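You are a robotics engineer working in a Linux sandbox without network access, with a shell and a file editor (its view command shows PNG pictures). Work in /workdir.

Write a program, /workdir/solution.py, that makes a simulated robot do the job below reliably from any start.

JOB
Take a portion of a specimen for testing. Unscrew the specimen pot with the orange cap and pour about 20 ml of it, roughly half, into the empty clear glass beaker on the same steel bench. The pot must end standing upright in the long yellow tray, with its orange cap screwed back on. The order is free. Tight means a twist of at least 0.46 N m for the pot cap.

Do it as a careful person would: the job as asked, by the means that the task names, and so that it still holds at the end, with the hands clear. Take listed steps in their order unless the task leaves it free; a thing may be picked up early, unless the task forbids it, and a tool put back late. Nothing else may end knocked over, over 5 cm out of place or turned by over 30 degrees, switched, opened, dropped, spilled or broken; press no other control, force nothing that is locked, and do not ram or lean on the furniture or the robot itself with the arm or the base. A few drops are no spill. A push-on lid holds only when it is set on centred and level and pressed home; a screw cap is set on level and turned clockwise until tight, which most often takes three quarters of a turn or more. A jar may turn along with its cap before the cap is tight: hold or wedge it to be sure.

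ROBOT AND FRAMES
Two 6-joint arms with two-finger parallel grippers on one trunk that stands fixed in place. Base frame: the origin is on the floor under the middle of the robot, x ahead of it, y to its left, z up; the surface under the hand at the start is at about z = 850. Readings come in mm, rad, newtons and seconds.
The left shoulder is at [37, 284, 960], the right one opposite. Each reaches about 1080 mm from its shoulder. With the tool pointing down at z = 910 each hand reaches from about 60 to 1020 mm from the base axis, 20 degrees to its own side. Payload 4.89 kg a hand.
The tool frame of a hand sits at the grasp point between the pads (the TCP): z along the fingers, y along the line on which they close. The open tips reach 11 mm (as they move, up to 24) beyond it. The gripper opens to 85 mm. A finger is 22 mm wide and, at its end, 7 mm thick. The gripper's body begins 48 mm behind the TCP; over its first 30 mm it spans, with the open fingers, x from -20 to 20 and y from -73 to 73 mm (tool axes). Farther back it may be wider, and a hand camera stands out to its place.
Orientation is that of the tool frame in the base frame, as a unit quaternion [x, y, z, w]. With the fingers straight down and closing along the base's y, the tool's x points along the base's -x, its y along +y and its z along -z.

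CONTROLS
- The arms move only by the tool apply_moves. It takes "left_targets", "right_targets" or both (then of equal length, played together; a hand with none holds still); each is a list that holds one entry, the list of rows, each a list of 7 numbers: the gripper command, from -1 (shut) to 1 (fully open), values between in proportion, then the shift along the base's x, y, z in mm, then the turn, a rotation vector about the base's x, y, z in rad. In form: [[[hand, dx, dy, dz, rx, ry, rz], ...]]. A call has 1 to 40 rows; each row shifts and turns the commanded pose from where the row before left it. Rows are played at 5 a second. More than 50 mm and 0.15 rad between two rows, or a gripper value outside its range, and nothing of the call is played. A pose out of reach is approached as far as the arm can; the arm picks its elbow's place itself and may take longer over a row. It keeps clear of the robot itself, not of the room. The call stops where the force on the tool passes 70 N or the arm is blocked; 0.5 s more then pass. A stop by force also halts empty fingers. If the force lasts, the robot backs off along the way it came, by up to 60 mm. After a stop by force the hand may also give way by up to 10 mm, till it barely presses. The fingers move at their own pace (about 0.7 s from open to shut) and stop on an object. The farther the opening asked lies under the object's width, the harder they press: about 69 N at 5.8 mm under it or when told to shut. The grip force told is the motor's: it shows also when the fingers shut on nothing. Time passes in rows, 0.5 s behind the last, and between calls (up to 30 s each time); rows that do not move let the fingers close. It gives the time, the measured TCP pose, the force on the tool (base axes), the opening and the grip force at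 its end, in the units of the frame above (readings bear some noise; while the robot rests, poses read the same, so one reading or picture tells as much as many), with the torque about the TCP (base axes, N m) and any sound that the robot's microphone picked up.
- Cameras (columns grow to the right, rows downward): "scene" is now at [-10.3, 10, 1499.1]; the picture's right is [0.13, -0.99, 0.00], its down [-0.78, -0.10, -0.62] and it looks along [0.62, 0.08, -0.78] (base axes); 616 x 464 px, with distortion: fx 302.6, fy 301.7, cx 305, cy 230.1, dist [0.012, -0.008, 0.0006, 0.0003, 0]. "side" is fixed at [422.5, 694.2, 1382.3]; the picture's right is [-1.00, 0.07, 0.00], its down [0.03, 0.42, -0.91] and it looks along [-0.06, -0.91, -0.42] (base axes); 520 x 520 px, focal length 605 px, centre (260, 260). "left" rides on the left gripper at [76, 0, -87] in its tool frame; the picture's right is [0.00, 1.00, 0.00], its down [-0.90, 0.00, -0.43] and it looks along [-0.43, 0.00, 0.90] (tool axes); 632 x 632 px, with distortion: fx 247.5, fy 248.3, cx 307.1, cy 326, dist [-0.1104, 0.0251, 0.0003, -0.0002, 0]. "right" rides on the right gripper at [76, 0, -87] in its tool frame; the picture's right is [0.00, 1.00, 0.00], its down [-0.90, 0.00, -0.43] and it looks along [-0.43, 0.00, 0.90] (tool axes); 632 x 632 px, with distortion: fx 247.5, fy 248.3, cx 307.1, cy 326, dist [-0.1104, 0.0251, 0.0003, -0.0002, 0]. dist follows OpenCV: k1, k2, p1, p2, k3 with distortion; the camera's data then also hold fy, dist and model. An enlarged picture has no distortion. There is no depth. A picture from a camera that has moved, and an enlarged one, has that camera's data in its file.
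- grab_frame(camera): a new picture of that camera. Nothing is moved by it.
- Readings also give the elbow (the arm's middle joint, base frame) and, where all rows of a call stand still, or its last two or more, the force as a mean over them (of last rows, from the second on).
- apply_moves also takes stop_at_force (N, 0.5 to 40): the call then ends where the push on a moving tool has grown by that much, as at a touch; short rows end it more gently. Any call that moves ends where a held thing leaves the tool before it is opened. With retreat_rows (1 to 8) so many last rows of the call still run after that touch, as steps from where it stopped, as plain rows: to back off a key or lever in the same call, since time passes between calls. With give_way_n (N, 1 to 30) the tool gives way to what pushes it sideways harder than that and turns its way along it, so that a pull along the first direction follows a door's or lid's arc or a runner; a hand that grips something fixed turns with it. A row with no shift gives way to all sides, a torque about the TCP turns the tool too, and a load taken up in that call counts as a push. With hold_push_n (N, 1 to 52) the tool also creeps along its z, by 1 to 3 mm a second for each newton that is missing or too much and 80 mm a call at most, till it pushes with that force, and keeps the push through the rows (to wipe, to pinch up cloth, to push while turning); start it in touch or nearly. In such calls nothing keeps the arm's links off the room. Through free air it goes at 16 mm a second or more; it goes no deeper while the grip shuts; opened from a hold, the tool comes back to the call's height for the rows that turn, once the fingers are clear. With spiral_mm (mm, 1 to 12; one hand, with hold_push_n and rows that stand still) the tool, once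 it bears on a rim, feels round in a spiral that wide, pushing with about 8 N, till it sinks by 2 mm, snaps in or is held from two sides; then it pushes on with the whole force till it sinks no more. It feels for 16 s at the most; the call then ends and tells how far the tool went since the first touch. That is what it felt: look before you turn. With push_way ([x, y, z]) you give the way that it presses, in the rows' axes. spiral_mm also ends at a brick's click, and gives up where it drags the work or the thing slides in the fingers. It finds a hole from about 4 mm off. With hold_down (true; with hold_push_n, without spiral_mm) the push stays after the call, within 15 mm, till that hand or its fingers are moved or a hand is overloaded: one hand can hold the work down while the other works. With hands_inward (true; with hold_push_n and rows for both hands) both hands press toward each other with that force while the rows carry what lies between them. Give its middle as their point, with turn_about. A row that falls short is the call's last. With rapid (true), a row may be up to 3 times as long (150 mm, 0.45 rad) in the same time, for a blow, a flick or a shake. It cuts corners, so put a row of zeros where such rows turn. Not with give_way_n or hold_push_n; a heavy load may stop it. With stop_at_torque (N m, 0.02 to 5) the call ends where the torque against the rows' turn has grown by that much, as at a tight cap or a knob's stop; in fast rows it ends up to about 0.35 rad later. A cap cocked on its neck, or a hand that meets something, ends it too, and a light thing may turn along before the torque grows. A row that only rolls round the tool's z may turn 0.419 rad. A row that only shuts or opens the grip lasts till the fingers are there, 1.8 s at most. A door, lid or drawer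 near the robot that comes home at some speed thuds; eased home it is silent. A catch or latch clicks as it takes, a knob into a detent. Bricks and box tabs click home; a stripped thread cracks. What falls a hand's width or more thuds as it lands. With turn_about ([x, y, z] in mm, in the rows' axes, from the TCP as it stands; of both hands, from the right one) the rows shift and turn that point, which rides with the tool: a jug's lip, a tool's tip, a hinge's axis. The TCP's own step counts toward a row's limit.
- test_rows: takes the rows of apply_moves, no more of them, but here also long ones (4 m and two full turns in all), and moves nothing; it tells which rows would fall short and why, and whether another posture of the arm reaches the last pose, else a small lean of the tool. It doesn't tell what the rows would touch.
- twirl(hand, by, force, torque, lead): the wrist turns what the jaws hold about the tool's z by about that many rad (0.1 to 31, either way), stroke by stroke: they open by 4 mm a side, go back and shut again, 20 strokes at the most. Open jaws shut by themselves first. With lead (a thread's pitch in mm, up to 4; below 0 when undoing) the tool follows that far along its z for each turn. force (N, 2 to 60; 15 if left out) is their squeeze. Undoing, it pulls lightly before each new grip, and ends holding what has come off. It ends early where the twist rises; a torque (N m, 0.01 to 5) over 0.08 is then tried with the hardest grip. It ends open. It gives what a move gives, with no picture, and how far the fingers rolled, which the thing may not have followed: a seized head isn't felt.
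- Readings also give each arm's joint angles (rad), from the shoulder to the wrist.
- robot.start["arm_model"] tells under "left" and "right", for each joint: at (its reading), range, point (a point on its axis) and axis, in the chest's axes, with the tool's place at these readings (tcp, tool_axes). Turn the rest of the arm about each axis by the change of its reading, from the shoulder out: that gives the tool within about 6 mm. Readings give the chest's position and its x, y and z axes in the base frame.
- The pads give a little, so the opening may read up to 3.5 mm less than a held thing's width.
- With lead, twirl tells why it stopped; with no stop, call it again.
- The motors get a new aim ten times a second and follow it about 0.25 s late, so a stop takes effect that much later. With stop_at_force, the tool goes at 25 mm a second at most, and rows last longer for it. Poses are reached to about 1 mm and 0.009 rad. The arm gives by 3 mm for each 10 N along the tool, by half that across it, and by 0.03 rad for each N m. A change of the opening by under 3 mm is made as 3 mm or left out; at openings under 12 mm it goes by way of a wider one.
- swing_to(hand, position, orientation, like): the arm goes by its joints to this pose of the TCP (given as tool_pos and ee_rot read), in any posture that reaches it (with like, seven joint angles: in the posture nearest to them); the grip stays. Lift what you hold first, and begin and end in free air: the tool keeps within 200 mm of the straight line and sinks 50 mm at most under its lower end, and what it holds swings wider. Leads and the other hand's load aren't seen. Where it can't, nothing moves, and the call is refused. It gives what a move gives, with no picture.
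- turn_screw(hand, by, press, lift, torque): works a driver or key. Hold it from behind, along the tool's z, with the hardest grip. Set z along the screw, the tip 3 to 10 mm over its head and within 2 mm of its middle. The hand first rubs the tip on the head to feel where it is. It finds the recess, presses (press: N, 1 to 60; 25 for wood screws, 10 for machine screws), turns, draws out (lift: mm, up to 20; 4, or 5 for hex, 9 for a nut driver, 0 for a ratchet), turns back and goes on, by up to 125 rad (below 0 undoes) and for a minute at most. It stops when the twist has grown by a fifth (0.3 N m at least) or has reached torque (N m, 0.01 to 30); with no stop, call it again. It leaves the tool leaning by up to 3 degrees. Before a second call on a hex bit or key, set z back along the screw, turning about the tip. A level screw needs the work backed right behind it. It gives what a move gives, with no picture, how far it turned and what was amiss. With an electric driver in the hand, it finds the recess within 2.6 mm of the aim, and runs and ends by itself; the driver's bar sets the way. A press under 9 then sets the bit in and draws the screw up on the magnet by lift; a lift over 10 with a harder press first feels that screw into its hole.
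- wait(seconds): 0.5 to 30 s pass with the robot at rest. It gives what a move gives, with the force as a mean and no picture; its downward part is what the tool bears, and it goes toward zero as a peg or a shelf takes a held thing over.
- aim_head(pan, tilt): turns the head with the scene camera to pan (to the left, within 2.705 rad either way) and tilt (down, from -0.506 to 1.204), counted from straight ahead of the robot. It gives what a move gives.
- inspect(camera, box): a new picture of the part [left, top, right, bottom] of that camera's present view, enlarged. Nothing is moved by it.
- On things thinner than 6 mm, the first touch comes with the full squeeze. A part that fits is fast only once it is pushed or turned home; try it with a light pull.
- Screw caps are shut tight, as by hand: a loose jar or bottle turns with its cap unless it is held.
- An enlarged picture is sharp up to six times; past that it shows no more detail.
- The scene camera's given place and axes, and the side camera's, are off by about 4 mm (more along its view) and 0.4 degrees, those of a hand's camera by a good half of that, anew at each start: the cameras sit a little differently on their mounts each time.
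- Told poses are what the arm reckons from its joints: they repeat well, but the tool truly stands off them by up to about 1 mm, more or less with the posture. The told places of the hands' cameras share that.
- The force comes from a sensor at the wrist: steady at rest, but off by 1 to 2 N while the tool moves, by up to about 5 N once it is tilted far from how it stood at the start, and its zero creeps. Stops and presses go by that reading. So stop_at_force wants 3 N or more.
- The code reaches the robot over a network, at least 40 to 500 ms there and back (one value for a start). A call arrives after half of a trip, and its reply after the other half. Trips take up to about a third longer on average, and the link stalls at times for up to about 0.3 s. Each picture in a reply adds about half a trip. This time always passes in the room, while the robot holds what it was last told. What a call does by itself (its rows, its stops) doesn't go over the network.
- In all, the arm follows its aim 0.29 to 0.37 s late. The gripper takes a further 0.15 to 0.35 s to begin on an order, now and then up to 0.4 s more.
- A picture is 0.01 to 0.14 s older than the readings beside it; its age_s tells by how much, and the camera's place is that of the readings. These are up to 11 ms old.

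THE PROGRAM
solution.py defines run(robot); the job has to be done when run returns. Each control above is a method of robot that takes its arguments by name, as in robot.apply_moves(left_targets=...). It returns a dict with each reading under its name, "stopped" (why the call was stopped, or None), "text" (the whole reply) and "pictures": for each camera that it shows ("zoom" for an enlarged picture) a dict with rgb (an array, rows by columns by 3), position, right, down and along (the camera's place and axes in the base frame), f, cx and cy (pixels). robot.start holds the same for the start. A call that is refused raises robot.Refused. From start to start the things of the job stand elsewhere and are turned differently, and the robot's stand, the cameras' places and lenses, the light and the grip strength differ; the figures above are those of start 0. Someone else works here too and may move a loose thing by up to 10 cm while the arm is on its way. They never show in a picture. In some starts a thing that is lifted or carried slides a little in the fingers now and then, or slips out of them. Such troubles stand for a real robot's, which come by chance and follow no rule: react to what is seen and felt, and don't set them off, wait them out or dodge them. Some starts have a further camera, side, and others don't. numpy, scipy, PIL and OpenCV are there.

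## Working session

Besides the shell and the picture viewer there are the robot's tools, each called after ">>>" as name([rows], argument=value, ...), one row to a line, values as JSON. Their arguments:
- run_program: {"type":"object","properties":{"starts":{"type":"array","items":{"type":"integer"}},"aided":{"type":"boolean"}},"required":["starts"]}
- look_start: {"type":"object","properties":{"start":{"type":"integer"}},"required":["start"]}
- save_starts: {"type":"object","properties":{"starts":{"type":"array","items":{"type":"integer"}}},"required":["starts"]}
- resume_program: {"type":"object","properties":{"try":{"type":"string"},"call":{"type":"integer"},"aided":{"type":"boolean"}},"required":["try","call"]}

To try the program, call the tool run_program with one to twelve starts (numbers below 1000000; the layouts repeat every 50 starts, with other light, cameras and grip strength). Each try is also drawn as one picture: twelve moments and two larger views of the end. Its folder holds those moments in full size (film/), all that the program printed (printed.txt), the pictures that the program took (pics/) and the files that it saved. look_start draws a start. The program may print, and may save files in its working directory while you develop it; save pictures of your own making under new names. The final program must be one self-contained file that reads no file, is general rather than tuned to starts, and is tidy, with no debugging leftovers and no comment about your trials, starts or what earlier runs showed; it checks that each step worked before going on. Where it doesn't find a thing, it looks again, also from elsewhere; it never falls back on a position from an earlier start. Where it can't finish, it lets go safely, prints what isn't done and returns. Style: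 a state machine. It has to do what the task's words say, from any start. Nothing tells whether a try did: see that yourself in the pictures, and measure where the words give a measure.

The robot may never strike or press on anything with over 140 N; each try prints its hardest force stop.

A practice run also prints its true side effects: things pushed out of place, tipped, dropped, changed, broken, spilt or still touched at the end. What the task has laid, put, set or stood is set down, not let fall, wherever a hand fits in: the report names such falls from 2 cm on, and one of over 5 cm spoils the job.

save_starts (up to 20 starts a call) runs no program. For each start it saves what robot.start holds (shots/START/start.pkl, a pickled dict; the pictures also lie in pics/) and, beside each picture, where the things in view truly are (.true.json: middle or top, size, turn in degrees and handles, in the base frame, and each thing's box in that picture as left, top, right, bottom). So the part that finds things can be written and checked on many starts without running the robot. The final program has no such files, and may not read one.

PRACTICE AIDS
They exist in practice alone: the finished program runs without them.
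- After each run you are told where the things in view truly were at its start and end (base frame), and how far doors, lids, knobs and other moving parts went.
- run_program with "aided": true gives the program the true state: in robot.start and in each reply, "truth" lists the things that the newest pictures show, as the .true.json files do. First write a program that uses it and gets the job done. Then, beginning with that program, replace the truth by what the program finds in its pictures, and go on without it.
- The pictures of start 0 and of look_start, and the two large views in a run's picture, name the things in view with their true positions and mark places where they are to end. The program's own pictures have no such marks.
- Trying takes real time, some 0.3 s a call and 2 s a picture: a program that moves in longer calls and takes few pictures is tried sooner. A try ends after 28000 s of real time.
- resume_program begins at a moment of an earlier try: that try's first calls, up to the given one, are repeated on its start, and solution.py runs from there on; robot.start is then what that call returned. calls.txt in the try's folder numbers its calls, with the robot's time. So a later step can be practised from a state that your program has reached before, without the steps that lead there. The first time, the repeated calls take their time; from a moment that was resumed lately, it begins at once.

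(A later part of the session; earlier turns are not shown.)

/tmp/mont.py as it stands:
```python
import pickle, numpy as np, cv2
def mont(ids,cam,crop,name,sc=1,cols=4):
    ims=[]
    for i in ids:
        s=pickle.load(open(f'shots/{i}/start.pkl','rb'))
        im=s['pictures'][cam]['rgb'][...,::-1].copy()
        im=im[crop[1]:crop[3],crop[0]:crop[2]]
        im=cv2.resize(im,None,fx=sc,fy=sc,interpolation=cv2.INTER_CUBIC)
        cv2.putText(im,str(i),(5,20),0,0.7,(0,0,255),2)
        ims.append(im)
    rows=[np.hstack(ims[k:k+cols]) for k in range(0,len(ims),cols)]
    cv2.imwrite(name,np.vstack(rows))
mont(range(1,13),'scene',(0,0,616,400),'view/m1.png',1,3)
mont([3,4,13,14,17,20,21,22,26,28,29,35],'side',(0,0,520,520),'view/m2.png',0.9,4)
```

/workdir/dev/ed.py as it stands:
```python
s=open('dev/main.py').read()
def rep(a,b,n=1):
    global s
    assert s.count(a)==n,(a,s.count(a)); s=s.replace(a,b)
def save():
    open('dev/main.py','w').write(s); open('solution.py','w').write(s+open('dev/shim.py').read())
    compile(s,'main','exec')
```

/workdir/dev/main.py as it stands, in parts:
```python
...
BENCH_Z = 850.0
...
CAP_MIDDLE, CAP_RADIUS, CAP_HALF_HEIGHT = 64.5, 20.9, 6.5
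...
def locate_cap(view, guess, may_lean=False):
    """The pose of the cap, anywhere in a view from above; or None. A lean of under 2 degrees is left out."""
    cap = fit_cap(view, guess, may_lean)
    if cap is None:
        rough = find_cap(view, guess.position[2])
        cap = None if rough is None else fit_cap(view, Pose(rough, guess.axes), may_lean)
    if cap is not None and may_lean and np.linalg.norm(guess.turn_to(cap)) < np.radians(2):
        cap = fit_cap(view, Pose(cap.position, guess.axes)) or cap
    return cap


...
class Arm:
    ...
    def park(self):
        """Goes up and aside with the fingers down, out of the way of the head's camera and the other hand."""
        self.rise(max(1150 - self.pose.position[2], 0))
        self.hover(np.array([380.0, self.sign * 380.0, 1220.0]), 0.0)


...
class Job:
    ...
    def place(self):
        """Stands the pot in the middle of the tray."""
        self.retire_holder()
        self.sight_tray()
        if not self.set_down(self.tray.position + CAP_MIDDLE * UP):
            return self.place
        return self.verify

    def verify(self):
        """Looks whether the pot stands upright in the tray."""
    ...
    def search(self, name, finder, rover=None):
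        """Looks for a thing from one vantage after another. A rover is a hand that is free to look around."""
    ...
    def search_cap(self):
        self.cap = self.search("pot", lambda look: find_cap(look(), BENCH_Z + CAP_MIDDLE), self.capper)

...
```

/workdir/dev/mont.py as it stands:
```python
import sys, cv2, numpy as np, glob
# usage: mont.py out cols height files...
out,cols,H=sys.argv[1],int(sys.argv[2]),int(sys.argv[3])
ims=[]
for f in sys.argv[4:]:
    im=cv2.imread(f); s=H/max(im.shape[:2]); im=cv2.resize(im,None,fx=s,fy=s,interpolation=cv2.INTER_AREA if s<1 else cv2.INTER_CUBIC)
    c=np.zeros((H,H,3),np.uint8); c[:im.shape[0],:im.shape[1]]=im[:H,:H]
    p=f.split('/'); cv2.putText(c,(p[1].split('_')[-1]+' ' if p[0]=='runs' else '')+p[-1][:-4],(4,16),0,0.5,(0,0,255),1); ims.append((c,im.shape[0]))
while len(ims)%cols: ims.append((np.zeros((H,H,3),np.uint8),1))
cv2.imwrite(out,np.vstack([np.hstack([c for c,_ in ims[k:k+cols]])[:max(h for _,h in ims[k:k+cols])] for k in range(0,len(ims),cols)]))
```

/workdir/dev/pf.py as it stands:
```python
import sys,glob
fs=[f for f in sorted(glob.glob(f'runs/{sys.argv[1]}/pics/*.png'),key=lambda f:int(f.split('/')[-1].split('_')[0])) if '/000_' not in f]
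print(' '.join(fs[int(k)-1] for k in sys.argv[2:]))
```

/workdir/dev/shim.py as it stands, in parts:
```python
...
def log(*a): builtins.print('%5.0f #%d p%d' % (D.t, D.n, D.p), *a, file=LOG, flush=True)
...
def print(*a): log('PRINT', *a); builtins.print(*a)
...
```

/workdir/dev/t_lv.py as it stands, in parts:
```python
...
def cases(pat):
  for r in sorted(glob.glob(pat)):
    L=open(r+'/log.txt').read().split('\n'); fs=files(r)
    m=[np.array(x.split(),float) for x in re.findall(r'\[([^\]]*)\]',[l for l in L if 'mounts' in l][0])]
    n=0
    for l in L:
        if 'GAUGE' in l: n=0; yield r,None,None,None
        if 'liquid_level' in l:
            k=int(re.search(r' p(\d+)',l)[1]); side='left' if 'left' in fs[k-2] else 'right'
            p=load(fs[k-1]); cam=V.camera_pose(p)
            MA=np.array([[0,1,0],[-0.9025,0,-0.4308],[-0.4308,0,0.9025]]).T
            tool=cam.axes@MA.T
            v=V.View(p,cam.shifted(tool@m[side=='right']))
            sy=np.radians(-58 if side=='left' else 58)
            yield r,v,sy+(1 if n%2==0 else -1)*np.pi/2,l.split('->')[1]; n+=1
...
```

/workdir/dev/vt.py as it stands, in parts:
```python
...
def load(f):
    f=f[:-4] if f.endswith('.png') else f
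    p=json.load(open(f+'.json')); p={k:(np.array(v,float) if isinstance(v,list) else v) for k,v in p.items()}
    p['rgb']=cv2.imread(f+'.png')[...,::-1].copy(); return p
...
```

```bash
cd /workdir && python3 - <<'EOF'
import glob,re
for r in sorted(glob.glob('runs/01[68]_*')):
    s=''
    for l in open(r+'/log.txt'):
        m=re.search(r'p\d+ ([A-Z_]{4,}) ',l)
        if m and m[1] in('TAKE_BACK','GAUGE','PLACE','VERIFY','FINISH'):
            a=re.search(r'\|spe\[(\d+), (-?\d+), (\d+)\] y(-?\d+)',l); b=re.search(r'\|pot\[(\d+), (-?\d+), (\d+)\] y(-?\d+)',l)
            if a and b: s+=' %s %d'%(m[1][:3],(int(b[4])-int(a[4])+180)%360-180)
    print(r,s)
exec(open('dev/ed.py').read())
rep("""            return self.place
        return self.verify
""","""            return self.place
        self.in_tray = self.cap_off  # For a pot with no cap to be seen by, the touch has to do.
        return self.finish if self.in_tray else self.verify
""")
rep("""            if cap is None:
                arm.park()
                self.search_cap()
""","""            if cap is None or abs(cap.position[2] - BENCH_Z - CAP_MIDDLE) > 20:
                arm.park()
                self.search_cap()
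""")
save()
EOF
```

```text
runs/016_start0  GAU 0 TAK 69 GAU 70 PLA 70 VER 70 FIN 70
runs/016_start1  GAU 0 TAK 79 GAU 80 PLA 80 VER 80 FIN 80
runs/016_start15  GAU 0 TAK 69 GAU 70 PLA 70 VER 71 FIN 71
runs/016_start18  GAU 0 TAK 71 GAU 72 PLA 72 VER 71 FIN 71
runs/016_start4  GAU 0 TAK 71 GAU 72 PLA 72 VER 72 FIN 72
runs/016_start7  GAU 0 TAK 78 GAU 78 PLA 78 VER 79 FIN 79
runs/018_start28  GAU 0 TAK 50 GAU 52 PLA 51 VER 51 FIN 51
runs/018_start29  GAU 0 TAK 71 GAU 72 PLA 73 VER 72 PLA 72 VER 72 FIN 72
runs/018_start30  GAU 0 TAK 48 GAU 49 PLA 49 VER 50 FIN 50
runs/018_start31  GAU 0 PLA 130 VER 73 FIN 73
runs/018_start32  GAU 0 TAK 82 GAU 82 PLA 82 VER 82 FIN 82
runs/018_start33  GAU 0 TAK 73 GAU 74 PLA 74 VER 74 FIN 74
```

>>> run_program(starts=[34,35,36,37,38,39,65,115,1015,5003,20011,77777])

```text
start 34: the program ran to its end; ended at 252 s after 226 calls; force stops 0; side effects: none; picture: runs/019_start34/film.png
truly, at the start (base frame, mm): specimen pot middle [395.0, 100.0, 884.0], turned 90.0 degrees; lab beaker middle [279.0, -254.0, 897.0], turned -85.0 degrees; drip tray top [531.0, 49.0, 854.0], turned -122.0 degrees; wire loop middle [531.0, -128.0, 960.0], turned 90.0 degrees; wire loop middle [531.0, -172.0, 960.0], turned 90.0 degrees; incubator switch middle [600.0, -400.0, 1111.0], turned to 0.0 degrees (shut 0.0, open 90.0); loop stand middle [525.0, -150.0, 872.0], turned -90.0 degrees; pot cap middle [375.0, 280.0, 915.0], turned 90.0 degrees; pot cap middle [395.0, 100.0, 915.0], turned 90.0 degrees; specimen pot middle [375.0, 280.0, 884.0], turned 90.0 degrees; tube cap middle [553.0, 416.0, 948.0], turned -66.0 degrees; yellow drip tray middle [532.0, 50.0, 871.0], turned -122.0 degrees; petri dish lid middle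 [650.0, -210.0, 861.0], turned -40.0 degrees; tube cap middle [517.0, 452.0, 948.0], turned -99.0 degrees; steriliser switch middle [665.0, 30.0, 897.0], turned to 0.0 degrees (shut 0.0, open 90.0); petri dish lid middle [535.0, 265.0, 861.0], turned -65.0 degrees
truly, at the end (base frame, mm): specimen pot middle [527.0, 43.0, 888.0], turned -105.0 degrees; lab beaker middle [279.0, -254.0, 897.0], turned -85.0 degrees; drip tray top [531.0, 49.0, 854.0], turned -122.0 degrees; incubator switch middle [600.0, -400.0, 1111.0], turned to 0.0 degrees (shut 0.0, open 90.0); incubator door middle [542.0, -496.0, 981.0], turned to 0.0 degrees (shut 0.0, open 110.0); tube cap middle [517.0, 452.0, 948.0], turned -99.0 degrees; pot cap middle [375.0, 280.0, 915.0], turned 90.0 degrees; tube cap middle [517.0, 488.0, 948.0], turned -110.0 degrees; tube cap middle [553.0, 416.0, 948.0], turned -66.0 degrees; tube cap middle [553.0, 488.0, 948.0], turned -77.0 degrees; tube cap middle [553.0, 524.0, 948.0], turned -88.0 degrees; specimen pot middle [375.0, 280.0, 884.0], turned 90.0 degrees; sample tube middle [517.0, 452.0, 903.0], turned -99.0 degrees; sample tube middle [517.0, 488.0, 903.0], turned -110.0 degrees; sample tube middle [553.0, 416.0, 903.0], turned -66.0 degrees; wire loop middle [531.0, -172.0, 960.0], turned 90.0 degrees
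truly, parts that move: incubator switch turns from 0 (shut) to 90 (open) degrees: 0 at the start, 0 to 0 on the way, 0 at the end; steriliser switch turns from 0 (shut) to 90 (open) degrees: 0 at the start, 0 to 0 on the way, 0 at the end; incubator door turns from 0 (shut) to 110 (open) degrees: 0 at the start, 0 to 0 on the way, 0 at the end; block heater switch turns from 0 (shut) to 90 (open) degrees: 0 at the start, 0 to 0 on the way, 0 at the end
Poured 19.9 of 38.0 ml.

start 35: the program ran to its end; ended at 360 s after 230 calls; force stops 0; side effects: none; picture: runs/019_start35/film.png
truly, at the start (base frame, mm): specimen pot middle [445.0, 50.0, 884.0], turned 90.0 degrees; lab beaker middle [299.0, -98.0, 897.0], turned 131.0 degrees; drip tray top [521.0, -41.0, 854.0], turned 166.0 degrees; incubator switch middle [650.0, -450.0, 1111.0], turned to 0.0 degrees (shut 0.0, open 90.0); wire loop middle [581.0, -222.0, 960.0], turned 90.0 degrees; wire loop middle [581.0, -178.0, 960.0], turned 90.0 degrees; loop stand middle [575.0, -200.0, 872.0], turned -90.0 degrees; pot cap middle [425.0, 230.0, 915.0], turned 90.0 degrees; pot cap middle [445.0, 50.0, 915.0], turned 90.0 degrees; incubator door middle [592.0, -546.0, 981.0], turned to 0.0 degrees (shut 0.0, open 110.0); petri dish lid middle [700.0, -260.0, 861.0], turned -40.0 degrees; yellow drip tray middle [522.0, -41.0, 871.0], turned 166.0 degrees; purple agar dish middle [700.0, -260.0, 857.0], turned -40.0 degrees; specimen pot middle [425.0, 230.0, 884.0], turned 90.0 degrees; steriliser switch middle [715.0, -20.0, 897.0], turned to 0.0 degrees (shut 0.0, open 90.0)
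truly, at the end (base frame, mm): specimen pot middle [516.0, -41.0, 888.0], turned -99.0 degrees; lab beaker middle [299.0, -98.0, 897.0], turned 131.0 degrees; drip tray top [521.0, -41.0, 854.0], turned 166.0 degrees; incubator switch middle [650.0, -450.0, 1111.0], turned to 0.0 degrees (shut 0.0, open 90.0); tube cap middle [567.0, 402.0, 948.0], turned -99.0 degrees; tube cap middle [567.0, 438.0, 948.0], turned -110.0 degrees; pot cap middle [425.0, 230.0, 915.0], turned 90.0 degrees; tube cap middle [603.0, 366.0, 948.0], turned -66.0 degrees; tube cap middle [603.0, 438.0, 948.0], turned -77.0 degrees; incubator door middle [592.0, -546.0, 981.0], turned to 0.0 degrees (shut 0.0, open 110.0); tube cap middle [603.0, 474.0, 948.0], turned -88.0 degrees; sample tube middle [567.0, 402.0, 903.0], turned -99.0 degrees; wire loop middle [581.0, -222.0, 960.0], turned 90.0 degrees; specimen pot middle [425.0, 230.0, 884.0], turned 90.0 degrees; sample tube middle [567.0, 438.0, 903.0], turned -110.0 degrees; sample tube middle [603.0, 366.0, 903.0], turned -66.0 degrees
truly, parts that move: incubator switch turns from 0 (shut) to 90 (open) degrees: 0 at the start, 0 to 0 on the way, 0 at the end; incubator door turns from 0 (shut) to 110 (open) degrees: 0 at the start, 0 to 0 on the way, 0 at the end; steriliser switch turns from 0 (shut) to 90 (open) degrees: 0 at the start, 0 to 0 on the way, 0 at the end; block heater switch turns from 0 (shut) to 90 (open) degrees: 0 at the start, 0 to 0 on the way, 0 at the end
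Poured 20.4 of 37.9 ml.

start 36: the program ran to its end; ended at 327 s after 224 calls; force stops 0; side effects: none; picture: runs/019_start36/film.png
truly, at the start (base frame, mm): specimen pot middle [395.0, 150.0, 884.0], turned 90.0 degrees; lab beaker middle [440.0, -108.0, 897.0], turned -20.0 degrees; drip tray top [560.0, 112.0, 854.0], turned -98.0 degrees; tube cap middle [553.0, 466.0, 948.0], turned -66.0 degrees; tube cap middle [517.0, 502.0, 948.0], turned -99.0 degrees; tube cap middle [517.0, 538.0, 948.0], turned -110.0 degrees; tube cap middle [553.0, 538.0, 948.0], turned -77.0 degrees; sample tube middle [553.0, 466.0, 903.0], turned -66.0 degrees; block heater switch middle [672.0, 336.0, 911.0], turned to 0.0 degrees (shut 0.0, open 90.0); pot cap middle [375.0, 330.0, 915.0], turned 90.0 degrees; tube cap middle [553.0, 574.0, 948.0], turned -88.0 degrees; sample tube middle [517.0, 502.0, 903.0], turned -99.0 degrees; petri dish lid middle [535.0, 315.0, 861.0], turned -65.0 degrees; sample tube middle [517.0, 538.0, 903.0], turned -110.0 degrees; chocolate agar dish middle [535.0, 315.0, 857.0], turned -65.0 degrees; sample tube middle [553.0, 538.0, 903.0], turned -77.0 degrees
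truly, at the end (base frame, mm): specimen pot middle [560.0, 106.0, 888.0], turned -98.0 degrees; lab beaker middle [440.0, -108.0, 897.0], turned -20.0 degrees; drip tray top [560.0, 112.0, 854.0], turned -98.0 degrees; incubator switch middle [600.0, -350.0, 1111.0], turned to 0.0 degrees (shut 0.0, open 90.0); incubator door middle [542.0, -446.0, 981.0], turned to 0.0 degrees (shut 0.0, open 110.0); pot cap middle [375.0, 330.0, 915.0], turned 90.0 degrees; tube cap middle [517.0, 502.0, 948.0], turned -99.0 degrees; tube cap middle [553.0, 466.0, 948.0], turned -66.0 degrees; tube cap middle [517.0, 538.0, 948.0], turned -110.0 degrees; specimen pot middle [375.0, 330.0, 884.0], turned 90.0 degrees; tube cap middle [553.0, 538.0, 948.0], turned -77.0 degrees; sample tube middle [517.0, 502.0, 903.0], turned -99.0 degrees; tube cap middle [553.0, 574.0, 948.0], turned -88.0 degrees; sample tube middle [553.0, 466.0, 903.0], turned -66.0 degrees; sample tube middle [517.0, 538.0, 903.0], turned -110.0 degrees; petri dish lid middle [535.0, 315.0, 861.0], turned -65.0 degrees
truly, parts that move: block heater switch turns from 0 (shut) to 90 (open) degrees: 0 at the start, 0 to 0 on the way, 0 at the end; incubator switch turns from 0 (shut) to 90 (open) degrees: 0 at the start, 0 to 0 on the way, 0 at the end; incubator door turns from 0 (shut) to 110 (open) degrees: 0 at the start, 0 to 0 on the way, 0 at the end; steriliser switch turns from 0 (shut) to 90 (open) degrees: 0 at the start, 0 to 0 on the way, 0 at the end
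Trouble: the right hand can't reach [ 351.  473. 1144.]
Poured 20.5 of 37.9 ml.
Not done: the pot isn't seen standing in the tray.

start 37: the program ran to its end; ended at 281 s after 232 calls; force stops 0; side effects: none; picture: runs/019_start37/film.png
truly, at the start (base frame, mm): specimen pot middle [445.0, 100.0, 884.0], turned 90.0 degrees; lab beaker middle [391.0, -196.0, 897.0], turned -104.0 degrees; drip tray top [580.0, 40.0, 854.0], turned 90.0 degrees; pot cap middle [425.0, 280.0, 915.0], turned 90.0 degrees; tube cap middle [603.0, 416.0, 948.0], turned -66.0 degrees; tube cap middle [567.0, 452.0, 948.0], turned -99.0 degrees; pot cap middle [445.0, 100.0, 915.0], turned 90.0 degrees; specimen pot middle [425.0, 280.0, 884.0], turned 90.0 degrees; tube cap middle [567.0, 488.0, 948.0], turned -110.0 degrees; petri dish lid middle [585.0, 265.0, 861.0], turned -65.0 degrees; tube cap middle [603.0, 488.0, 948.0], turned -77.0 degrees; sample tube middle [603.0, 416.0, 903.0], turned -66.0 degrees; chocolate agar dish middle [585.0, 265.0, 857.0], turned -65.0 degrees; block heater switch middle [722.0, 286.0, 911.0], turned to 0.0 degrees (shut 0.0, open 90.0); sample tube middle [567.0, 452.0, 903.0], turned -99.0 degrees; wire loop middle [581.0, -128.0, 960.0], turned 90.0 degrees
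truly, at the end (base frame, mm): specimen pot middle [580.0, 47.0, 888.0], turned -101.0 degrees; lab beaker middle [391.0, -196.0, 897.0], turned -104.0 degrees; drip tray top [580.0, 40.0, 854.0], turned 90.0 degrees; incubator switch middle [650.0, -400.0, 1111.0], turned to 0.0 degrees (shut 0.0, open 90.0); pot cap middle [425.0, 280.0, 915.0], turned 90.0 degrees; tube cap middle [567.0, 452.0, 948.0], turned -99.0 degrees; incubator door middle [592.0, -496.0, 981.0], turned to 0.0 degrees (shut 0.0, open 110.0); tube cap middle [567.0, 488.0, 948.0], turned -110.0 degrees; tube cap middle [603.0, 416.0, 948.0], turned -66.0 degrees; specimen pot middle [425.0, 280.0, 884.0], turned 90.0 degrees; tube cap middle [603.0, 488.0, 948.0], turned -77.0 degrees; tube cap middle [603.0, 524.0, 948.0], turned -88.0 degrees; sample tube middle [567.0, 452.0, 903.0], turned -99.0 degrees; sample tube middle [567.0, 488.0, 903.0], turned -110.0 degrees; sample tube middle [603.0, 416.0, 903.0], turned -66.0 degrees; wire loop middle [581.0, -172.0, 960.0], turned 90.0 degrees
truly, parts that move: block heater switch turns from 0 (shut) to 90 (open) degrees: 0 at the start, 0 to 0 on the way, 0 at the end; incubator switch turns from 0 (shut) to 90 (open) degrees: 0 at the start, 0 to 0 on the way, 0 at the end; incubator door turns from 0 (shut) to 110 (open) degrees: 0 at the start, 0 to 0 on the way, 0 at the end; steriliser switch turns from 0 (shut) to 90 (open) degrees: 0 at the start, 0 to 0 on the way, 0 at the end
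Poured 19.2 of 37.9 ml.

start 38: the program ran to its end; ended at 283 s after 220 calls; force stops 0; side effects: none; picture: runs/019_start38/film.png
truly, at the start (base frame, mm): specimen pot middle [495.0, 150.0, 884.0], turned 90.0 degrees; lab beaker middle [433.0, -123.0, 897.0], turned 71.0 degrees; drip tray top [641.0, 95.0, 854.0], turned -84.0 degrees; pot cap middle [475.0, 330.0, 915.0], turned 90.0 degrees; pot cap middle [495.0, 150.0, 915.0], turned 90.0 degrees; specimen pot middle [475.0, 330.0, 884.0], turned 90.0 degrees; tube cap middle [653.0, 466.0, 948.0], turned -66.0 degrees; tube cap middle [617.0, 502.0, 948.0], turned -99.0 degrees; petri dish lid middle [635.0, 315.0, 861.0], turned -65.0 degrees; wire loop middle [631.0, -122.0, 960.0], turned 90.0 degrees; chocolate agar dish middle [635.0, 315.0, 857.0], turned -65.0 degrees; wire loop middle [631.0, -78.0, 960.0], turned 90.0 degrees; tube cap middle [617.0, 538.0, 948.0], turned -110.0 degrees; sample tube middle [653.0, 466.0, 903.0], turned -66.0 degrees; tube cap middle [653.0, 538.0, 948.0], turned -77.0 degrees; sample tube middle [617.0, 502.0, 903.0], turned -99.0 degrees
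truly, at the end (base frame, mm): specimen pot middle [495.0, 150.0, 884.0], turned -106.0 degrees; lab beaker middle [433.0, -123.0, 897.0], turned 71.0 degrees; drip tray top [641.0, 95.0, 854.0], turned -84.0 degrees; pot cap middle [475.0, 330.0, 915.0], turned 90.0 degrees; incubator switch middle [700.0, -350.0, 1111.0], turned to 0.0 degrees (shut 0.0, open 90.0); specimen pot middle [475.0, 330.0, 884.0], turned 90.0 degrees; incubator door middle [642.0, -446.0, 981.0], turned to 0.0 degrees (shut 0.0, open 110.0); tube cap middle [617.0, 502.0, 948.0], turned -99.0 degrees; tube cap middle [617.0, 538.0, 948.0], turned -110.0 degrees; tube cap middle [653.0, 466.0, 948.0], turned -66.0 degrees; pot cap middle [495.0, 150.0, 915.0], turned -26.0 degrees; tube cap middle [653.0, 538.0, 948.0], turned -77.0 degrees; sample tube middle [617.0, 502.0, 903.0], turned -99.0 degrees; sample tube middle [617.0, 538.0, 903.0], turned -110.0 degrees; sample tube middle [653.0, 466.0, 903.0], turned -66.0 degrees; tube cap middle [653.0, 574.0, 948.0], turned -88.0 degrees
truly, parts that move: incubator switch turns from 0 (shut) to 90 (open) degrees: 0 at the start, 0 to 0 on the way, 0 at the end; incubator door turns from 0 (shut) to 110 (open) degrees: 0 at the start, 0 to 0 on the way, 0 at the end; steriliser switch turns from 0 (shut) to 90 (open) degrees: 0 at the start, 0 to 0 on the way, 0 at the end; block heater switch turns from 0 (shut) to 90 (open) degrees: 0 at the start, 0 to 0 on the way, 0 at the end
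Trouble: the right hand can't reach [ 699.  101. 1144.]
Trouble: the right hand can't reach [ 699.  101. 1144.]
Poured 21.2 of 38.0 ml.
Not done: the pot isn't seen standing in the tray.

start 39: the program ran to its end; ended at 259 s after 226 calls; force stops 0; side effects: none; picture: runs/019_start39/film.png
truly, at the start (base frame, mm): specimen pot middle [445.0, 50.0, 884.0], turned 90.0 degrees; lab beaker middle [463.0, -172.0, 897.0], turned 111.0 degrees; drip tray top [580.0, -10.0, 854.0], turned 90.0 degrees; wire loop middle [581.0, -178.0, 960.0], turned 90.0 degrees; wire loop middle [581.0, -222.0, 960.0], turned 90.0 degrees; incubator switch middle [650.0, -450.0, 1111.0], turned to 0.0 degrees (shut 0.0, open 90.0); loop stand middle [575.0, -200.0, 872.0], turned -90.0 degrees; pot cap middle [445.0, 50.0, 915.0], turned 90.0 degrees; pot cap middle [425.0, 230.0, 915.0], turned 90.0 degrees; yellow drip tray middle [580.0, -12.0, 871.0], turned 90.0 degrees; petri dish lid middle [700.0, -260.0, 861.0], turned -40.0 degrees; steriliser switch middle [715.0, -20.0, 897.0], turned to 0.0 degrees (shut 0.0, open 90.0); purple agar dish middle [700.0, -260.0, 857.0], turned -40.0 degrees; specimen pot middle [425.0, 230.0, 884.0], turned 90.0 degrees; loop steriliser middle [770.0, -30.0, 936.0], turned -90.0 degrees; incubator door middle [592.0, -546.0, 981.0], turned to 0.0 degrees (shut 0.0, open 110.0)
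truly, at the end (base frame, mm): specimen pot middle [579.0, -4.0, 888.0], turned -106.0 degrees; lab beaker middle [463.0, -172.0, 897.0], turned 111.0 degrees; drip tray top [580.0, -10.0, 854.0], turned 90.0 degrees; incubator switch middle [650.0, -450.0, 1111.0], turned to 0.0 degrees (shut 0.0, open 90.0); tube cap middle [567.0, 402.0, 948.0], turned -99.0 degrees; tube cap middle [567.0, 438.0, 948.0], turned -110.0 degrees; pot cap middle [425.0, 230.0, 915.0], turned 90.0 degrees; tube cap middle [603.0, 366.0, 948.0], turned -66.0 degrees; tube cap middle [603.0, 438.0, 948.0], turned -77.0 degrees; incubator door middle [592.0, -546.0, 981.0], turned to 0.0 degrees (shut 0.0, open 110.0); tube cap middle [603.0, 474.0, 948.0], turned -88.0 degrees; sample tube middle [567.0, 402.0, 903.0], turned -99.0 degrees; wire loop middle [581.0, -222.0, 960.0], turned 90.0 degrees; specimen pot middle [425.0, 230.0, 884.0], turned 90.0 degrees; sample tube middle [567.0, 438.0, 903.0], turned -110.0 degrees; sample tube middle [603.0, 366.0, 903.0], turned -66.0 degrees
truly, parts that move: incubator switch turns from 0 (shut) to 90 (open) degrees: 0 at the start, 0 to 0 on the way, 0 at the end; steriliser switch turns from 0 (shut) to 90 (open) degrees: 0 at the start, 0 to 0 on the way, 0 at the end; incubator door turns from 0 (shut) to 110 (open) degrees: 0 at the start, 0 to 0 on the way, 0 at the end; block heater switch turns from 0 (shut) to 90 (open) degrees: 0 at the start, 0 to 0 on the way, 0 at the end
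Poured 20.1 of 38.0 ml.

start 65: the program ran to its end; ended at 250 s after 227 calls; force stops 0; side effects: none; picture: runs/019_start65/film.png
truly, at the start (base frame, mm): specimen pot middle [445.0, 150.0, 884.0], turned 90.0 degrees; lab beaker middle [417.0, -213.0, 897.0], turned 52.0 degrees; drip tray top [591.0, 102.0, 854.0], turned 72.0 degrees; wire loop middle [581.0, -122.0, 960.0], turned 90.0 degrees; wire loop middle [581.0, -78.0, 960.0], turned 90.0 degrees; incubator switch middle [650.0, -350.0, 1111.0], turned to 0.0 degrees (shut 0.0, open 90.0); pot cap middle [425.0, 330.0, 915.0], turned 90.0 degrees; loop stand middle [575.0, -100.0, 872.0], turned -90.0 degrees; tube cap middle [603.0, 466.0, 948.0], turned -66.0 degrees; tube cap middle [567.0, 502.0, 948.0], turned -99.0 degrees; pot cap middle [445.0, 150.0, 915.0], turned 90.0 degrees; specimen pot middle [425.0, 330.0, 884.0], turned 90.0 degrees; tube cap middle [567.0, 538.0, 948.0], turned -110.0 degrees; tube cap middle [603.0, 538.0, 948.0], turned -77.0 degrees; yellow drip tray middle [591.0, 101.0, 871.0], turned 72.0 degrees; sample tube middle [603.0, 466.0, 903.0], turned -66.0 degrees
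truly, at the end (base frame, mm): specimen pot middle [593.0, 109.0, 888.0], turned -101.0 degrees; lab beaker middle [417.0, -213.0, 897.0], turned 52.0 degrees; drip tray top [591.0, 102.0, 854.0], turned 72.0 degrees; incubator switch middle [650.0, -350.0, 1111.0], turned to 0.0 degrees (shut 0.0, open 90.0); pot cap middle [425.0, 330.0, 915.0], turned 90.0 degrees; incubator door middle [592.0, -446.0, 981.0], turned to 0.0 degrees (shut 0.0, open 110.0); specimen pot middle [425.0, 330.0, 884.0], turned 90.0 degrees; tube cap middle [567.0, 502.0, 948.0], turned -99.0 degrees; tube cap middle [603.0, 466.0, 948.0], turned -66.0 degrees; tube cap middle [567.0, 538.0, 948.0], turned -110.0 degrees; tube cap middle [603.0, 538.0, 948.0], turned -77.0 degrees; sample tube middle [567.0, 502.0, 903.0], turned -99.0 degrees; tube cap middle [603.0, 574.0, 948.0], turned -88.0 degrees; sample tube middle [603.0, 466.0, 903.0], turned -66.0 degrees; sample tube middle [567.0, 538.0, 903.0], turned -110.0 degrees; petri dish lid middle [585.0, 315.0, 861.0], turned -65.0 degrees
truly, parts that move: incubator switch turns from 0 (shut) to 90 (open) degrees: 0 at the start, 0 to 0 on the way, 0 at the end; incubator door turns from 0 (shut) to 110 (open) degrees: 0 at the start, 0 to 0 on the way, 0 at the end; steriliser switch turns from 0 (shut) to 90 (open) degrees: 0 at the start, 0 to 0 on the way, 0 at the end; block heater switch turns from 0 (shut) to 90 (open) degrees: 0 at the start, 0 to 0 on the way, 0 at the end
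Poured 19.2 of 38.1 ml.

start 115: the program ran to its end; ended at 275 s after 226 calls; force stops 0; side effects: none; picture: runs/019_start115/film.png
truly, at the start (base frame, mm): specimen pot middle [445.0, 150.0, 884.0], turned 90.0 degrees; lab beaker middle [417.0, -213.0, 897.0], turned 52.0 degrees; drip tray top [591.0, 102.0, 854.0], turned 72.0 degrees; incubator switch middle [650.0, -350.0, 1111.0], turned to 0.0 degrees (shut 0.0, open 90.0); wire loop middle [581.0, -122.0, 960.0], turned 90.0 degrees; wire loop middle [581.0, -78.0, 960.0], turned 90.0 degrees; pot cap middle [425.0, 330.0, 915.0], turned 90.0 degrees; loop stand middle [575.0, -100.0, 872.0], turned -90.0 degrees; incubator door middle [592.0, -446.0, 981.0], turned to 0.0 degrees (shut 0.0, open 110.0); tube cap middle [603.0, 466.0, 948.0], turned -66.0 degrees; tube cap middle [567.0, 502.0, 948.0], turned -99.0 degrees; specimen pot middle [425.0, 330.0, 884.0], turned 90.0 degrees; pot cap middle [445.0, 150.0, 915.0], turned 90.0 degrees; petri dish lid middle [700.0, -160.0, 861.0], turned -40.0 degrees; tube cap middle [567.0, 538.0, 948.0], turned -110.0 degrees; purple agar dish middle [700.0, -160.0, 857.0], turned -40.0 degrees
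truly, at the end (base frame, mm): specimen pot middle [594.0, 108.0, 888.0], turned -100.0 degrees; lab beaker middle [417.0, -213.0, 897.0], turned 52.0 degrees; drip tray top [591.0, 102.0, 854.0], turned 72.0 degrees; incubator switch middle [650.0, -350.0, 1111.0], turned to 0.0 degrees (shut 0.0, open 90.0); pot cap middle [425.0, 330.0, 915.0], turned 90.0 degrees; incubator door middle [592.0, -446.0, 981.0], turned to 0.0 degrees (shut 0.0, open 110.0); specimen pot middle [425.0, 330.0, 884.0], turned 90.0 degrees; tube cap middle [567.0, 502.0, 948.0], turned -99.0 degrees; tube cap middle [603.0, 466.0, 948.0], turned -66.0 degrees; tube cap middle [567.0, 538.0, 948.0], turned -110.0 degrees; tube cap middle [603.0, 538.0, 948.0], turned -77.0 degrees; sample tube middle [567.0, 502.0, 903.0], turned -99.0 degrees; tube cap middle [603.0, 574.0, 948.0], turned -88.0 degrees; sample tube middle [603.0, 466.0, 903.0], turned -66.0 degrees; sample tube middle [567.0, 538.0, 903.0], turned -110.0 degrees; petri dish lid middle [585.0, 315.0, 861.0], turned -65.0 degrees
truly, parts that move: incubator switch turns from 0 (shut) to 90 (open) degrees: 0 at the start, 0 to 0 on the way, 0 at the end; incubator door turns from 0 (shut) to 110 (open) degrees: 0 at the start, 0 to 0 on the way, 0 at the end; steriliser switch turns from 0 (shut) to 90 (open) degrees: 0 at the start, 0 to 0 on the way, 0 at the end; block heater switch turns from 0 (shut) to 90 (open) degrees: 0 at the start, 0 to 0 on the way, 0 at the end
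Poured 20.4 of 37.9 ml.

start 1015: the program ran to its end; ended at 266 s after 227 calls; force stops 0; side effects: none; picture: runs/019_start1015/film.png
truly, at the start (base frame, mm): specimen pot middle [445.0, 150.0, 884.0], turned 90.0 degrees; lab beaker middle [417.0, -213.0, 897.0], turned 52.0 degrees; drip tray top [591.0, 102.0, 854.0], turned 72.0 degrees; pot cap middle [445.0, 150.0, 915.0], turned 90.0 degrees; pot cap middle [425.0, 330.0, 915.0], turned 90.0 degrees; wire loop middle [581.0, -122.0, 960.0], turned 90.0 degrees; wire loop middle [581.0, -78.0, 960.0], turned 90.0 degrees; incubator switch middle [650.0, -350.0, 1111.0], turned to 0.0 degrees (shut 0.0, open 90.0); specimen pot middle [425.0, 330.0, 884.0], turned 90.0 degrees; tube cap middle [603.0, 466.0, 948.0], turned -66.0 degrees; petri dish lid middle [585.0, 315.0, 861.0], turned -65.0 degrees; loop stand middle [575.0, -100.0, 872.0], turned -90.0 degrees; tube cap middle [567.0, 502.0, 948.0], turned -99.0 degrees; chocolate agar dish middle [585.0, 315.0, 857.0], turned -65.0 degrees; yellow drip tray middle [591.0, 101.0, 871.0], turned 72.0 degrees
truly, at the end (base frame, mm): specimen pot middle [593.0, 109.0, 888.0], turned -97.0 degrees; lab beaker middle [417.0, -213.0, 897.0], turned 52.0 degrees; drip tray top [591.0, 102.0, 854.0], turned 72.0 degrees; incubator switch middle [650.0, -350.0, 1111.0], turned to 0.0 degrees (shut 0.0, open 90.0); pot cap middle [425.0, 330.0, 915.0], turned 90.0 degrees; incubator door middle [592.0, -446.0, 981.0], turned to 0.0 degrees (shut 0.0, open 110.0); specimen pot middle [425.0, 330.0, 884.0], turned 90.0 degrees; tube cap middle [567.0, 502.0, 948.0], turned -99.0 degrees; tube cap middle [603.0, 466.0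, 948.0], turned -66.0 degrees; tube cap middle [567.0, 538.0, 948.0], turned -110.0 degrees; tube cap middle [603.0, 538.0, 948.0], turned -77.0 degrees; sample tube middle [567.0, 502.0, 903.0], turned -99.0 degrees; tube cap middle [603.0, 574.0, 948.0], turned -88.0 degrees; sample tube middle [603.0, 466.0, 903.0], turned -66.0 degrees; sample tube middle [567.0, 538.0, 903.0], turned -110.0 degrees; petri dish lid middle [585.0, 315.0, 861.0], turned -65.0 degrees
truly, parts that move: incubator switch turns from 0 (shut) to 90 (open) degrees: 0 at the start, 0 to 0 on the way, 0 at the end; incubator door turns from 0 (shut) to 110 (open) degrees: 0 at the start, 0 to 0 on the way, 0 at the end; steriliser switch turns from 0 (shut) to 90 (open) degrees: 0 at the start, 0 to 0 on the way, 0 at the end; block heater switch turns from 0 (shut) to 90 (open) degrees: 0 at the start, 0 to 0 on the way, 0 at the end
Poured 22.1 of 38.2 ml.

start 5003: the program ran to its end; ended at 289 s after 229 calls; force stops 0; side effects: none; picture: runs/019_start5003/film.png
truly, at the start (base frame, mm): specimen pot middle [445.0, 50.0, 884.0], turned 90.0 degrees; lab beaker middle [310.0, -50.0, 897.0], turned 47.0 degrees; drip tray top [507.0, -48.0, 854.0], turned -12.0 degrees; pot cap middle [425.0, 230.0, 915.0], turned 90.0 degrees; tube cap middle [603.0, 366.0, 948.0], turned -66.0 degrees; tube cap middle [567.0, 402.0, 948.0], turned -99.0 degrees; specimen pot middle [425.0, 230.0, 884.0], turned 90.0 degrees; pot cap middle [445.0, 50.0, 915.0], turned 90.0 degrees; petri dish lid middle [585.0, 215.0, 861.0], turned -65.0 degrees; tube cap middle [567.0, 438.0, 948.0], turned -110.0 degrees; sample tube middle [603.0, 366.0, 903.0], turned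 -66.0 degrees; tube cap middle [603.0, 438.0, 948.0], turned -77.0 degrees; chocolate agar dish middle [585.0, 215.0, 857.0], turned -65.0 degrees; block heater switch middle [722.0, 236.0, 911.0], turned to 0.0 degrees (shut 0.0, open 90.0); sample tube middle [567.0, 402.0, 903.0], turned -99.0 degrees; tube cap middle [603.0, 474.0, 948.0], turned -88.0 degrees
truly, at the end (base frame, mm): specimen pot middle [513.0, -48.0, 888.0], turned -105.0 degrees; lab beaker middle [310.0, -50.0, 897.0], turned 47.0 degrees; drip tray top [507.0, -48.0, 854.0], turned -12.0 degrees; incubator switch middle [650.0, -450.0, 1111.0], turned to 0.0 degrees (shut 0.0, open 90.0); tube cap middle [567.0, 402.0, 948.0], turned -99.0 degrees; tube cap middle [567.0, 438.0, 948.0], turned -110.0 degrees; pot cap middle [425.0, 230.0, 915.0], turned 90.0 degrees; tube cap middle [603.0, 366.0, 948.0], turned -66.0 degrees; tube cap middle [603.0, 438.0, 948.0], turned -77.0 degrees; incubator door middle [592.0, -546.0, 981.0], turned to 0.0 degrees (shut 0.0, open 110.0); tube cap middle [603.0, 474.0, 948.0], turned -88.0 degrees; sample tube middle [567.0, 402.0, 903.0], turned -99.0 degrees; wire loop middle [581.0, -222.0, 960.0], turned 90.0 degrees; specimen pot middle [425.0, 230.0, 884.0], turned 90.0 degrees; sample tube middle [567.0, 438.0, 903.0], turned -110.0 degrees; sample tube middle [603.0, 366.0, 903.0], turned -66.0 degrees
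truly, parts that move: block heater switch turns from 0 (shut) to 90 (open) degrees: 0 at the start, 0 to 0 on the way, 0 at the end; incubator switch turns from 0 (shut) to 90 (open) degrees: 0 at the start, 0 to 0 on the way, 0 at the end; incubator door turns from 0 (shut) to 110 (open) degrees: 0 at the start, 0 to 0 on the way, 0 at the end; steriliser switch turns from 0 (shut) to 90 (open) degrees: 0 at the start, 0 to 0 on the way, 0 at the end
Poured 20.9 of 38.1 ml.

start 20011: the program ran to its end; ended at 277 s after 228 calls; force stops 0; side effects: none; picture: runs/019_start20011/film.png
truly, at the start (base frame, mm): specimen pot middle [445.0, 50.0, 884.0], turned 90.0 degrees; lab beaker middle [328.0, -2.0, 897.0], turned 156.0 degrees; drip tray top [596.0, -18.0, 854.0], turned -73.0 degrees; pot cap middle [425.0, 230.0, 915.0], turned 90.0 degrees; tube cap middle [603.0, 366.0, 948.0], turned -66.0 degrees; tube cap middle [567.0, 402.0, 948.0], turned -99.0 degrees; specimen pot middle [425.0, 230.0, 884.0], turned 90.0 degrees; pot cap middle [445.0, 50.0, 915.0], turned 90.0 degrees; tube cap middle [567.0, 438.0, 948.0], turned -110.0 degrees; petri dish lid middle [585.0, 215.0, 861.0], turned -65.0 degrees; sample tube middle [603.0, 366.0, 903.0], turned -66.0 degrees; tube cap middle [603.0, 438.0, 948.0], turned -77.0 degrees; chocolate agar dish middle [585.0, 215.0, 857.0], turned -65.0 degrees; block heater switch middle [722.0, 236.0, 911.0], turned to 0.0 degrees (shut 0.0, open 90.0); sample tube middle [567.0, 402.0, 903.0], turned -99.0 degrees; tube cap middle [603.0, 474.0, 948.0], turned -88.0 degrees
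truly, at the end (base frame, mm): specimen pot middle [598.0, -23.0, 888.0], turned 84.0 degrees; lab beaker middle [328.0, -2.0, 897.0], turned 156.0 degrees; drip tray top [596.0, -18.0, 854.0], turned -73.0 degrees; incubator switch middle [650.0, -450.0, 1111.0], turned to 0.0 degrees (shut 0.0, open 90.0); tube cap middle [567.0, 402.0, 948.0], turned -99.0 degrees; tube cap middle [567.0, 438.0, 948.0], turned -110.0 degrees; pot cap middle [425.0, 230.0, 915.0], turned 90.0 degrees; tube cap middle [603.0, 366.0, 948.0], turned -66.0 degrees; tube cap middle [603.0, 438.0, 948.0], turned -77.0 degrees; incubator door middle [592.0, -546.0, 981.0], turned to 0.0 degrees (shut 0.0, open 110.0); tube cap middle [603.0, 474.0, 948.0], turned -88.0 degrees; sample tube middle [567.0, 402.0, 903.0], turned -99.0 degrees; wire loop middle [581.0, -222.0, 960.0], turned 90.0 degrees; specimen pot middle [425.0, 230.0, 884.0], turned 90.0 degrees; sample tube middle [567.0, 438.0, 903.0], turned -110.0 degrees; sample tube middle [603.0, 366.0, 903.0], turned -66.0 degrees
truly, parts that move: block heater switch turns from 0 (shut) to 90 (open) degrees: 0 at the start, 0 to 0 on the way, 0 at the end; incubator switch turns from 0 (shut) to 90 (open) degrees: 0 at the start, 0 to 0 on the way, 0 at the end; incubator door turns from 0 (shut) to 110 (open) degrees: 0 at the start, 0 to 0 on the way, 0 at the end; steriliser switch turns from 0 (shut) to 90 (open) degrees: 0 at the start, 0 to 0 on the way, 0 at the end
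Poured 19.3 of 38.1 ml.

start 77777: the program ran to its end; ended at 345 s after 227 calls; force stops 0; side effects: none; picture: runs/019_start77777/film.png
truly, at the start (base frame, mm): specimen pot middle [445.0, 100.0, 884.0], turned 90.0 degrees; lab beaker middle [363.0, -209.0, 897.0], turned 50.0 degrees; drip tray top [556.0, 62.0, 854.0], turned 96.0 degrees; incubator switch middle [650.0, -400.0, 1111.0], turned to 0.0 degrees (shut 0.0, open 90.0); wire loop middle [581.0, -172.0, 960.0], turned 90.0 degrees; wire loop middle [581.0, -128.0, 960.0], turned 90.0 degrees; loop stand middle [575.0, -150.0, 872.0], turned -90.0 degrees; pot cap middle [425.0, 280.0, 915.0], turned 90.0 degrees; incubator door middle [592.0, -496.0, 981.0], turned to 0.0 degrees (shut 0.0, open 110.0); pot cap middle [445.0, 100.0, 915.0], turned 90.0 degrees; petri dish lid middle [700.0, -210.0, 861.0], turned -40.0 degrees; specimen pot middle [425.0, 280.0, 884.0], turned 90.0 degrees; purple agar dish middle [700.0, -210.0, 857.0], turned -40.0 degrees; tube cap middle [603.0, 416.0, 948.0], turned -66.0 degrees; tube cap middle [567.0, 452.0, 948.0], turned -99.0 degrees; incubator middle [730.0, -500.0, 975.0], turned -90.0 degrees
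truly, at the end (base frame, mm): specimen pot middle [558.0, 67.0, 888.0], turned -99.0 degrees; lab beaker middle [363.0, -209.0, 897.0], turned 50.0 degrees; drip tray top [556.0, 62.0, 854.0], turned 96.0 degrees; incubator switch middle [650.0, -400.0, 1111.0], turned to 0.0 degrees (shut 0.0, open 90.0); pot cap middle [425.0, 280.0, 915.0], turned 90.0 degrees; tube cap middle [567.0, 452.0, 948.0], turned -99.0 degrees; incubator door middle [592.0, -496.0, 981.0], turned to 0.0 degrees (shut 0.0, open 110.0); tube cap middle [567.0, 488.0, 948.0], turned -110.0 degrees; tube cap middle [603.0, 416.0, 948.0], turned -66.0 degrees; specimen pot middle [425.0, 280.0, 884.0], turned 90.0 degrees; tube cap middle [603.0, 488.0, 948.0], turned -77.0 degrees; sample tube middle [567.0, 452.0, 903.0], turned -99.0 degrees; tube cap middle [603.0, 524.0, 948.0], turned -88.0 degrees; sample tube middle [567.0, 488.0, 903.0], turned -110.0 degrees; sample tube middle [603.0, 416.0, 903.0], turned -66.0 degrees; wire loop middle [581.0, -172.0, 960.0], turned 90.0 degrees
truly, parts that move: incubator switch turns from 0 (shut) to 90 (open) degrees: 0 at the start, 0 to 0 on the way, 0 at the end; incubator door turns from 0 (shut) to 110 (open) degrees: 0 at the start, 0 to 0 on the way, 0 at the end; steriliser switch turns from 0 (shut) to 90 (open) degrees: 0 at the start, 0 to 0 on the way, 0 at the end; block heater switch turns from 0 (shut) to 90 (open) degrees: 0 at the start, 0 to 0 on the way, 0 at the end
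Poured 19.3 of 38.0 ml.
```

```bash
cd /workdir; for d in runs/019_*; do echo $d $(grep -o "^ *[0-9]* #[0-9]* p[0-9]* [A-Z_]\{3,\}" $d/log.txt | awk '$4!="TRUE"{printf "%s ",substr($4,1,4)}'); done; sed -n '/PLACE/,$p' runs/019_start36/log.txt | cut -c1-150;  sed -n '/PLACE/,$p' runs/019_start38/log.txt | cut -c1-150; grep find_tray runs/019_start38/log.txt
```

```text
runs/019_start1015 SURV CALI CALI PICK GAUG HAND UNSC AIM POUR SEAT TIGH TAKE GAUG PLAC VERI FINI PRIN END
runs/019_start115 SURV CALI CALI PICK GAUG HAND UNSC AIM POUR SEAT TIGH TAKE GAUG PLAC VERI FINI PRIN END
runs/019_start20011 SURV CALI CALI PICK GAUG HAND UNSC AIM POUR SEAT TIGH TAKE GAUG PLAC VERI FINI PRIN END
runs/019_start34 SURV CALI CALI PICK GAUG HAND UNSC AIM POUR SEAT TIGH TAKE GAUG PLAC VERI FINI PRIN END
runs/019_start35 SURV CALI CALI PICK GAUG HAND UNSC AIM POUR SEAT TIGH TAKE GAUG PLAC VERI FINI PRIN END
runs/019_start36 SURV CALI CALI PICK GAUG HAND UNSC AIM POUR SEAT TIGH TAKE GAUG PLAC VERI PRIN FINI PRIN PRIN END
runs/019_start37 SURV CALI CALI PICK GAUG HAND UNSC AIM POUR SEAT TIGH TAKE GAUG PLAC VERI FINI PRIN END
runs/019_start38 SURV CALI CALI PICK GAUG HAND UNSC AIM POUR SEAT TIGH TAKE GAUG PLAC PRIN PLAC PRIN PUT_ FINI PRIN PRIN END
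runs/019_start39 SURV CALI CALI PICK GAUG HAND UNSC AIM POUR SEAT TIGH TAKE GAUG PLAC VERI FINI PRIN END
runs/019_start5003 SURV CALI CALI PICK GAUG HAND UNSC AIM POUR SEAT TIGH TAKE GAUG PLAC VERI FINI PRIN END
runs/019_start65 SURV CALI CALI PICK GAUG HAND UNSC AIM POUR SEAT TIGH TAKE GAUG PLAC VERI FINI PRIN END
runs/019_start77777 SURV CALI CALI PICK GAUG HAND UNSC AIM POUR SEAT TIGH TAKE GAUG PLAC VERI FINI PRIN END
  284 #200 p86 PLACE H [ 347.7   67.4 1211.6] y-58 t0.7 C [ 390.3    0.1 1204.3] y36 t0.8 
  296 #206 p87   find_tray -> [559.8 106.  854. ] y82 t0.0 
  299 #210 p89   locate_cap -> [ 560.3  105.9 1149.2] y0 t0.0 
  306 #212 p89   stop stopped in row 12 (right hand): the force on the tool changed by as much as was asked; the []
  310 #214 p89 VERIFY H [ 379.5  379.  1220.9] y0 t0.5 C [ 559.8  105.4 1029. ] y0 t0.5 
  314 #218 p90   find_tray -> [298.  443.8 854. ] y119 t0.0 
  319 #221 p90 PRINT Trouble: the right hand can't reach [ 351.  473. 1144.]
  319 #221 p90 FINISH H [ 379.5  379.  1220.9] y0 t0.5 C [ 505.4  251.5 1142. ] y7 t0.5 
  327 #224 p90 PRINT Poured 20.5 of 37.9 ml.
  327 #224 p90 PRINT Not done: the pot isn't seen standing in the tray.
  327 #224 p90 END
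  247 #201 p88 PLACE H [ 348.4   67.9 1207.7] y-58 t0.0 C [ 390.    -0.2 1204.5] y42 t0.4 
  259 #206 p88 PRINT Trouble: the right hand can't reach [ 699.  101. 1144.]
  259 #206 p88 PLACE H [ 379.   379.2 1220.2] y-0 t0.2 C [ 679.3   94.7 1147.2] y8 t0.7 
  263 #209 p88 PRINT Trouble: the right hand can't reach [ 699.  101. 1144.]
  263 #209 p88 PUT_BACK H [ 379.   379.2 1220.2] y-0 t0.2 C [ 682.6   95.2 1145.3] y8 t0.9 
  267 #213 p90   locate_cap -> [ 494.6  148.8 1145.4] y-0 t0.6 
  274 #215 p90   stop stopped in row 12 (right hand): the force on the tool changed by as much as was asked; the []
  277 #217 p90 FINISH H [ 379.   379.2 1220.2] y-0 t0.2 C [ 494.9  150.5 1019.8] y-0 t0.1 
  283 #220 p90 PRINT Poured 21.2 of 38.0 ml.
  283 #220 p90 PRINT Not done: the pot isn't seen standing in the tray.
  283 #220 p90 END
   11 #10 p2   find_tray -> [639.8  95.  854. ] y96 t0.0 
```

```bash
cd /workdir && a=$(python3 dev/pf.py 019_start36 87 90); echo $a; python3 dev/mont.py view/a.png 2 632 $a; python3 - <<'EOF'
import pickle,numpy as np
np.set_printoptions(precision=2,suppress=True)
s=pickle.load(open('/workdir/shots/38/start.pkl','rb'))
m=s['arm_model']['right']
for k in m: print(k,np.array(m[k]).tolist())
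EOF
```

```text
runs/019_start36/pics/238_right.png runs/019_start36/pics/251_right.png
at [0.45955, -0.14329, 0.0, 1.39888, 1.25576, 1.57062, 0.45955]
range [[-2.96706, 2.96706], [-1.65806, 1.95477], [0.0, 0.0], [0.03491, 2.86234], [-1.15192, 4.76475], [-2.96706, 2.96706], [-3.05433, 3.05433]]
point [[60.0, -420.0, 0.0], [-1.2, -296.3, 0.0], [-1.2, -296.3, 0.0], [2.5, -440.7, 420.6], [336.5, -275.4, 542.2], [280.2, -161.5, 542.2], [369.8, -117.2, 442.2]]
axis [[0.0, 0.0, 1.0], [-0.4435, 0.8963, 0.0], [0.0, 0.0, 0.0], [-0.4435, 0.8963, 0.0], [0.4435, -0.8963, 0.0], [-0.8963, -0.4435, -0.0002], [0.0001, 0.0002, -1.0]]
slides [False, False, False, False, False, False, False]
tcp [369.8, -117.1, 300.2]
tool_axes [[-1.0, 0.0, -0.0001], [0.0, 1.0, 0.0002], [0.0001, 0.0002, -1.0]]
```

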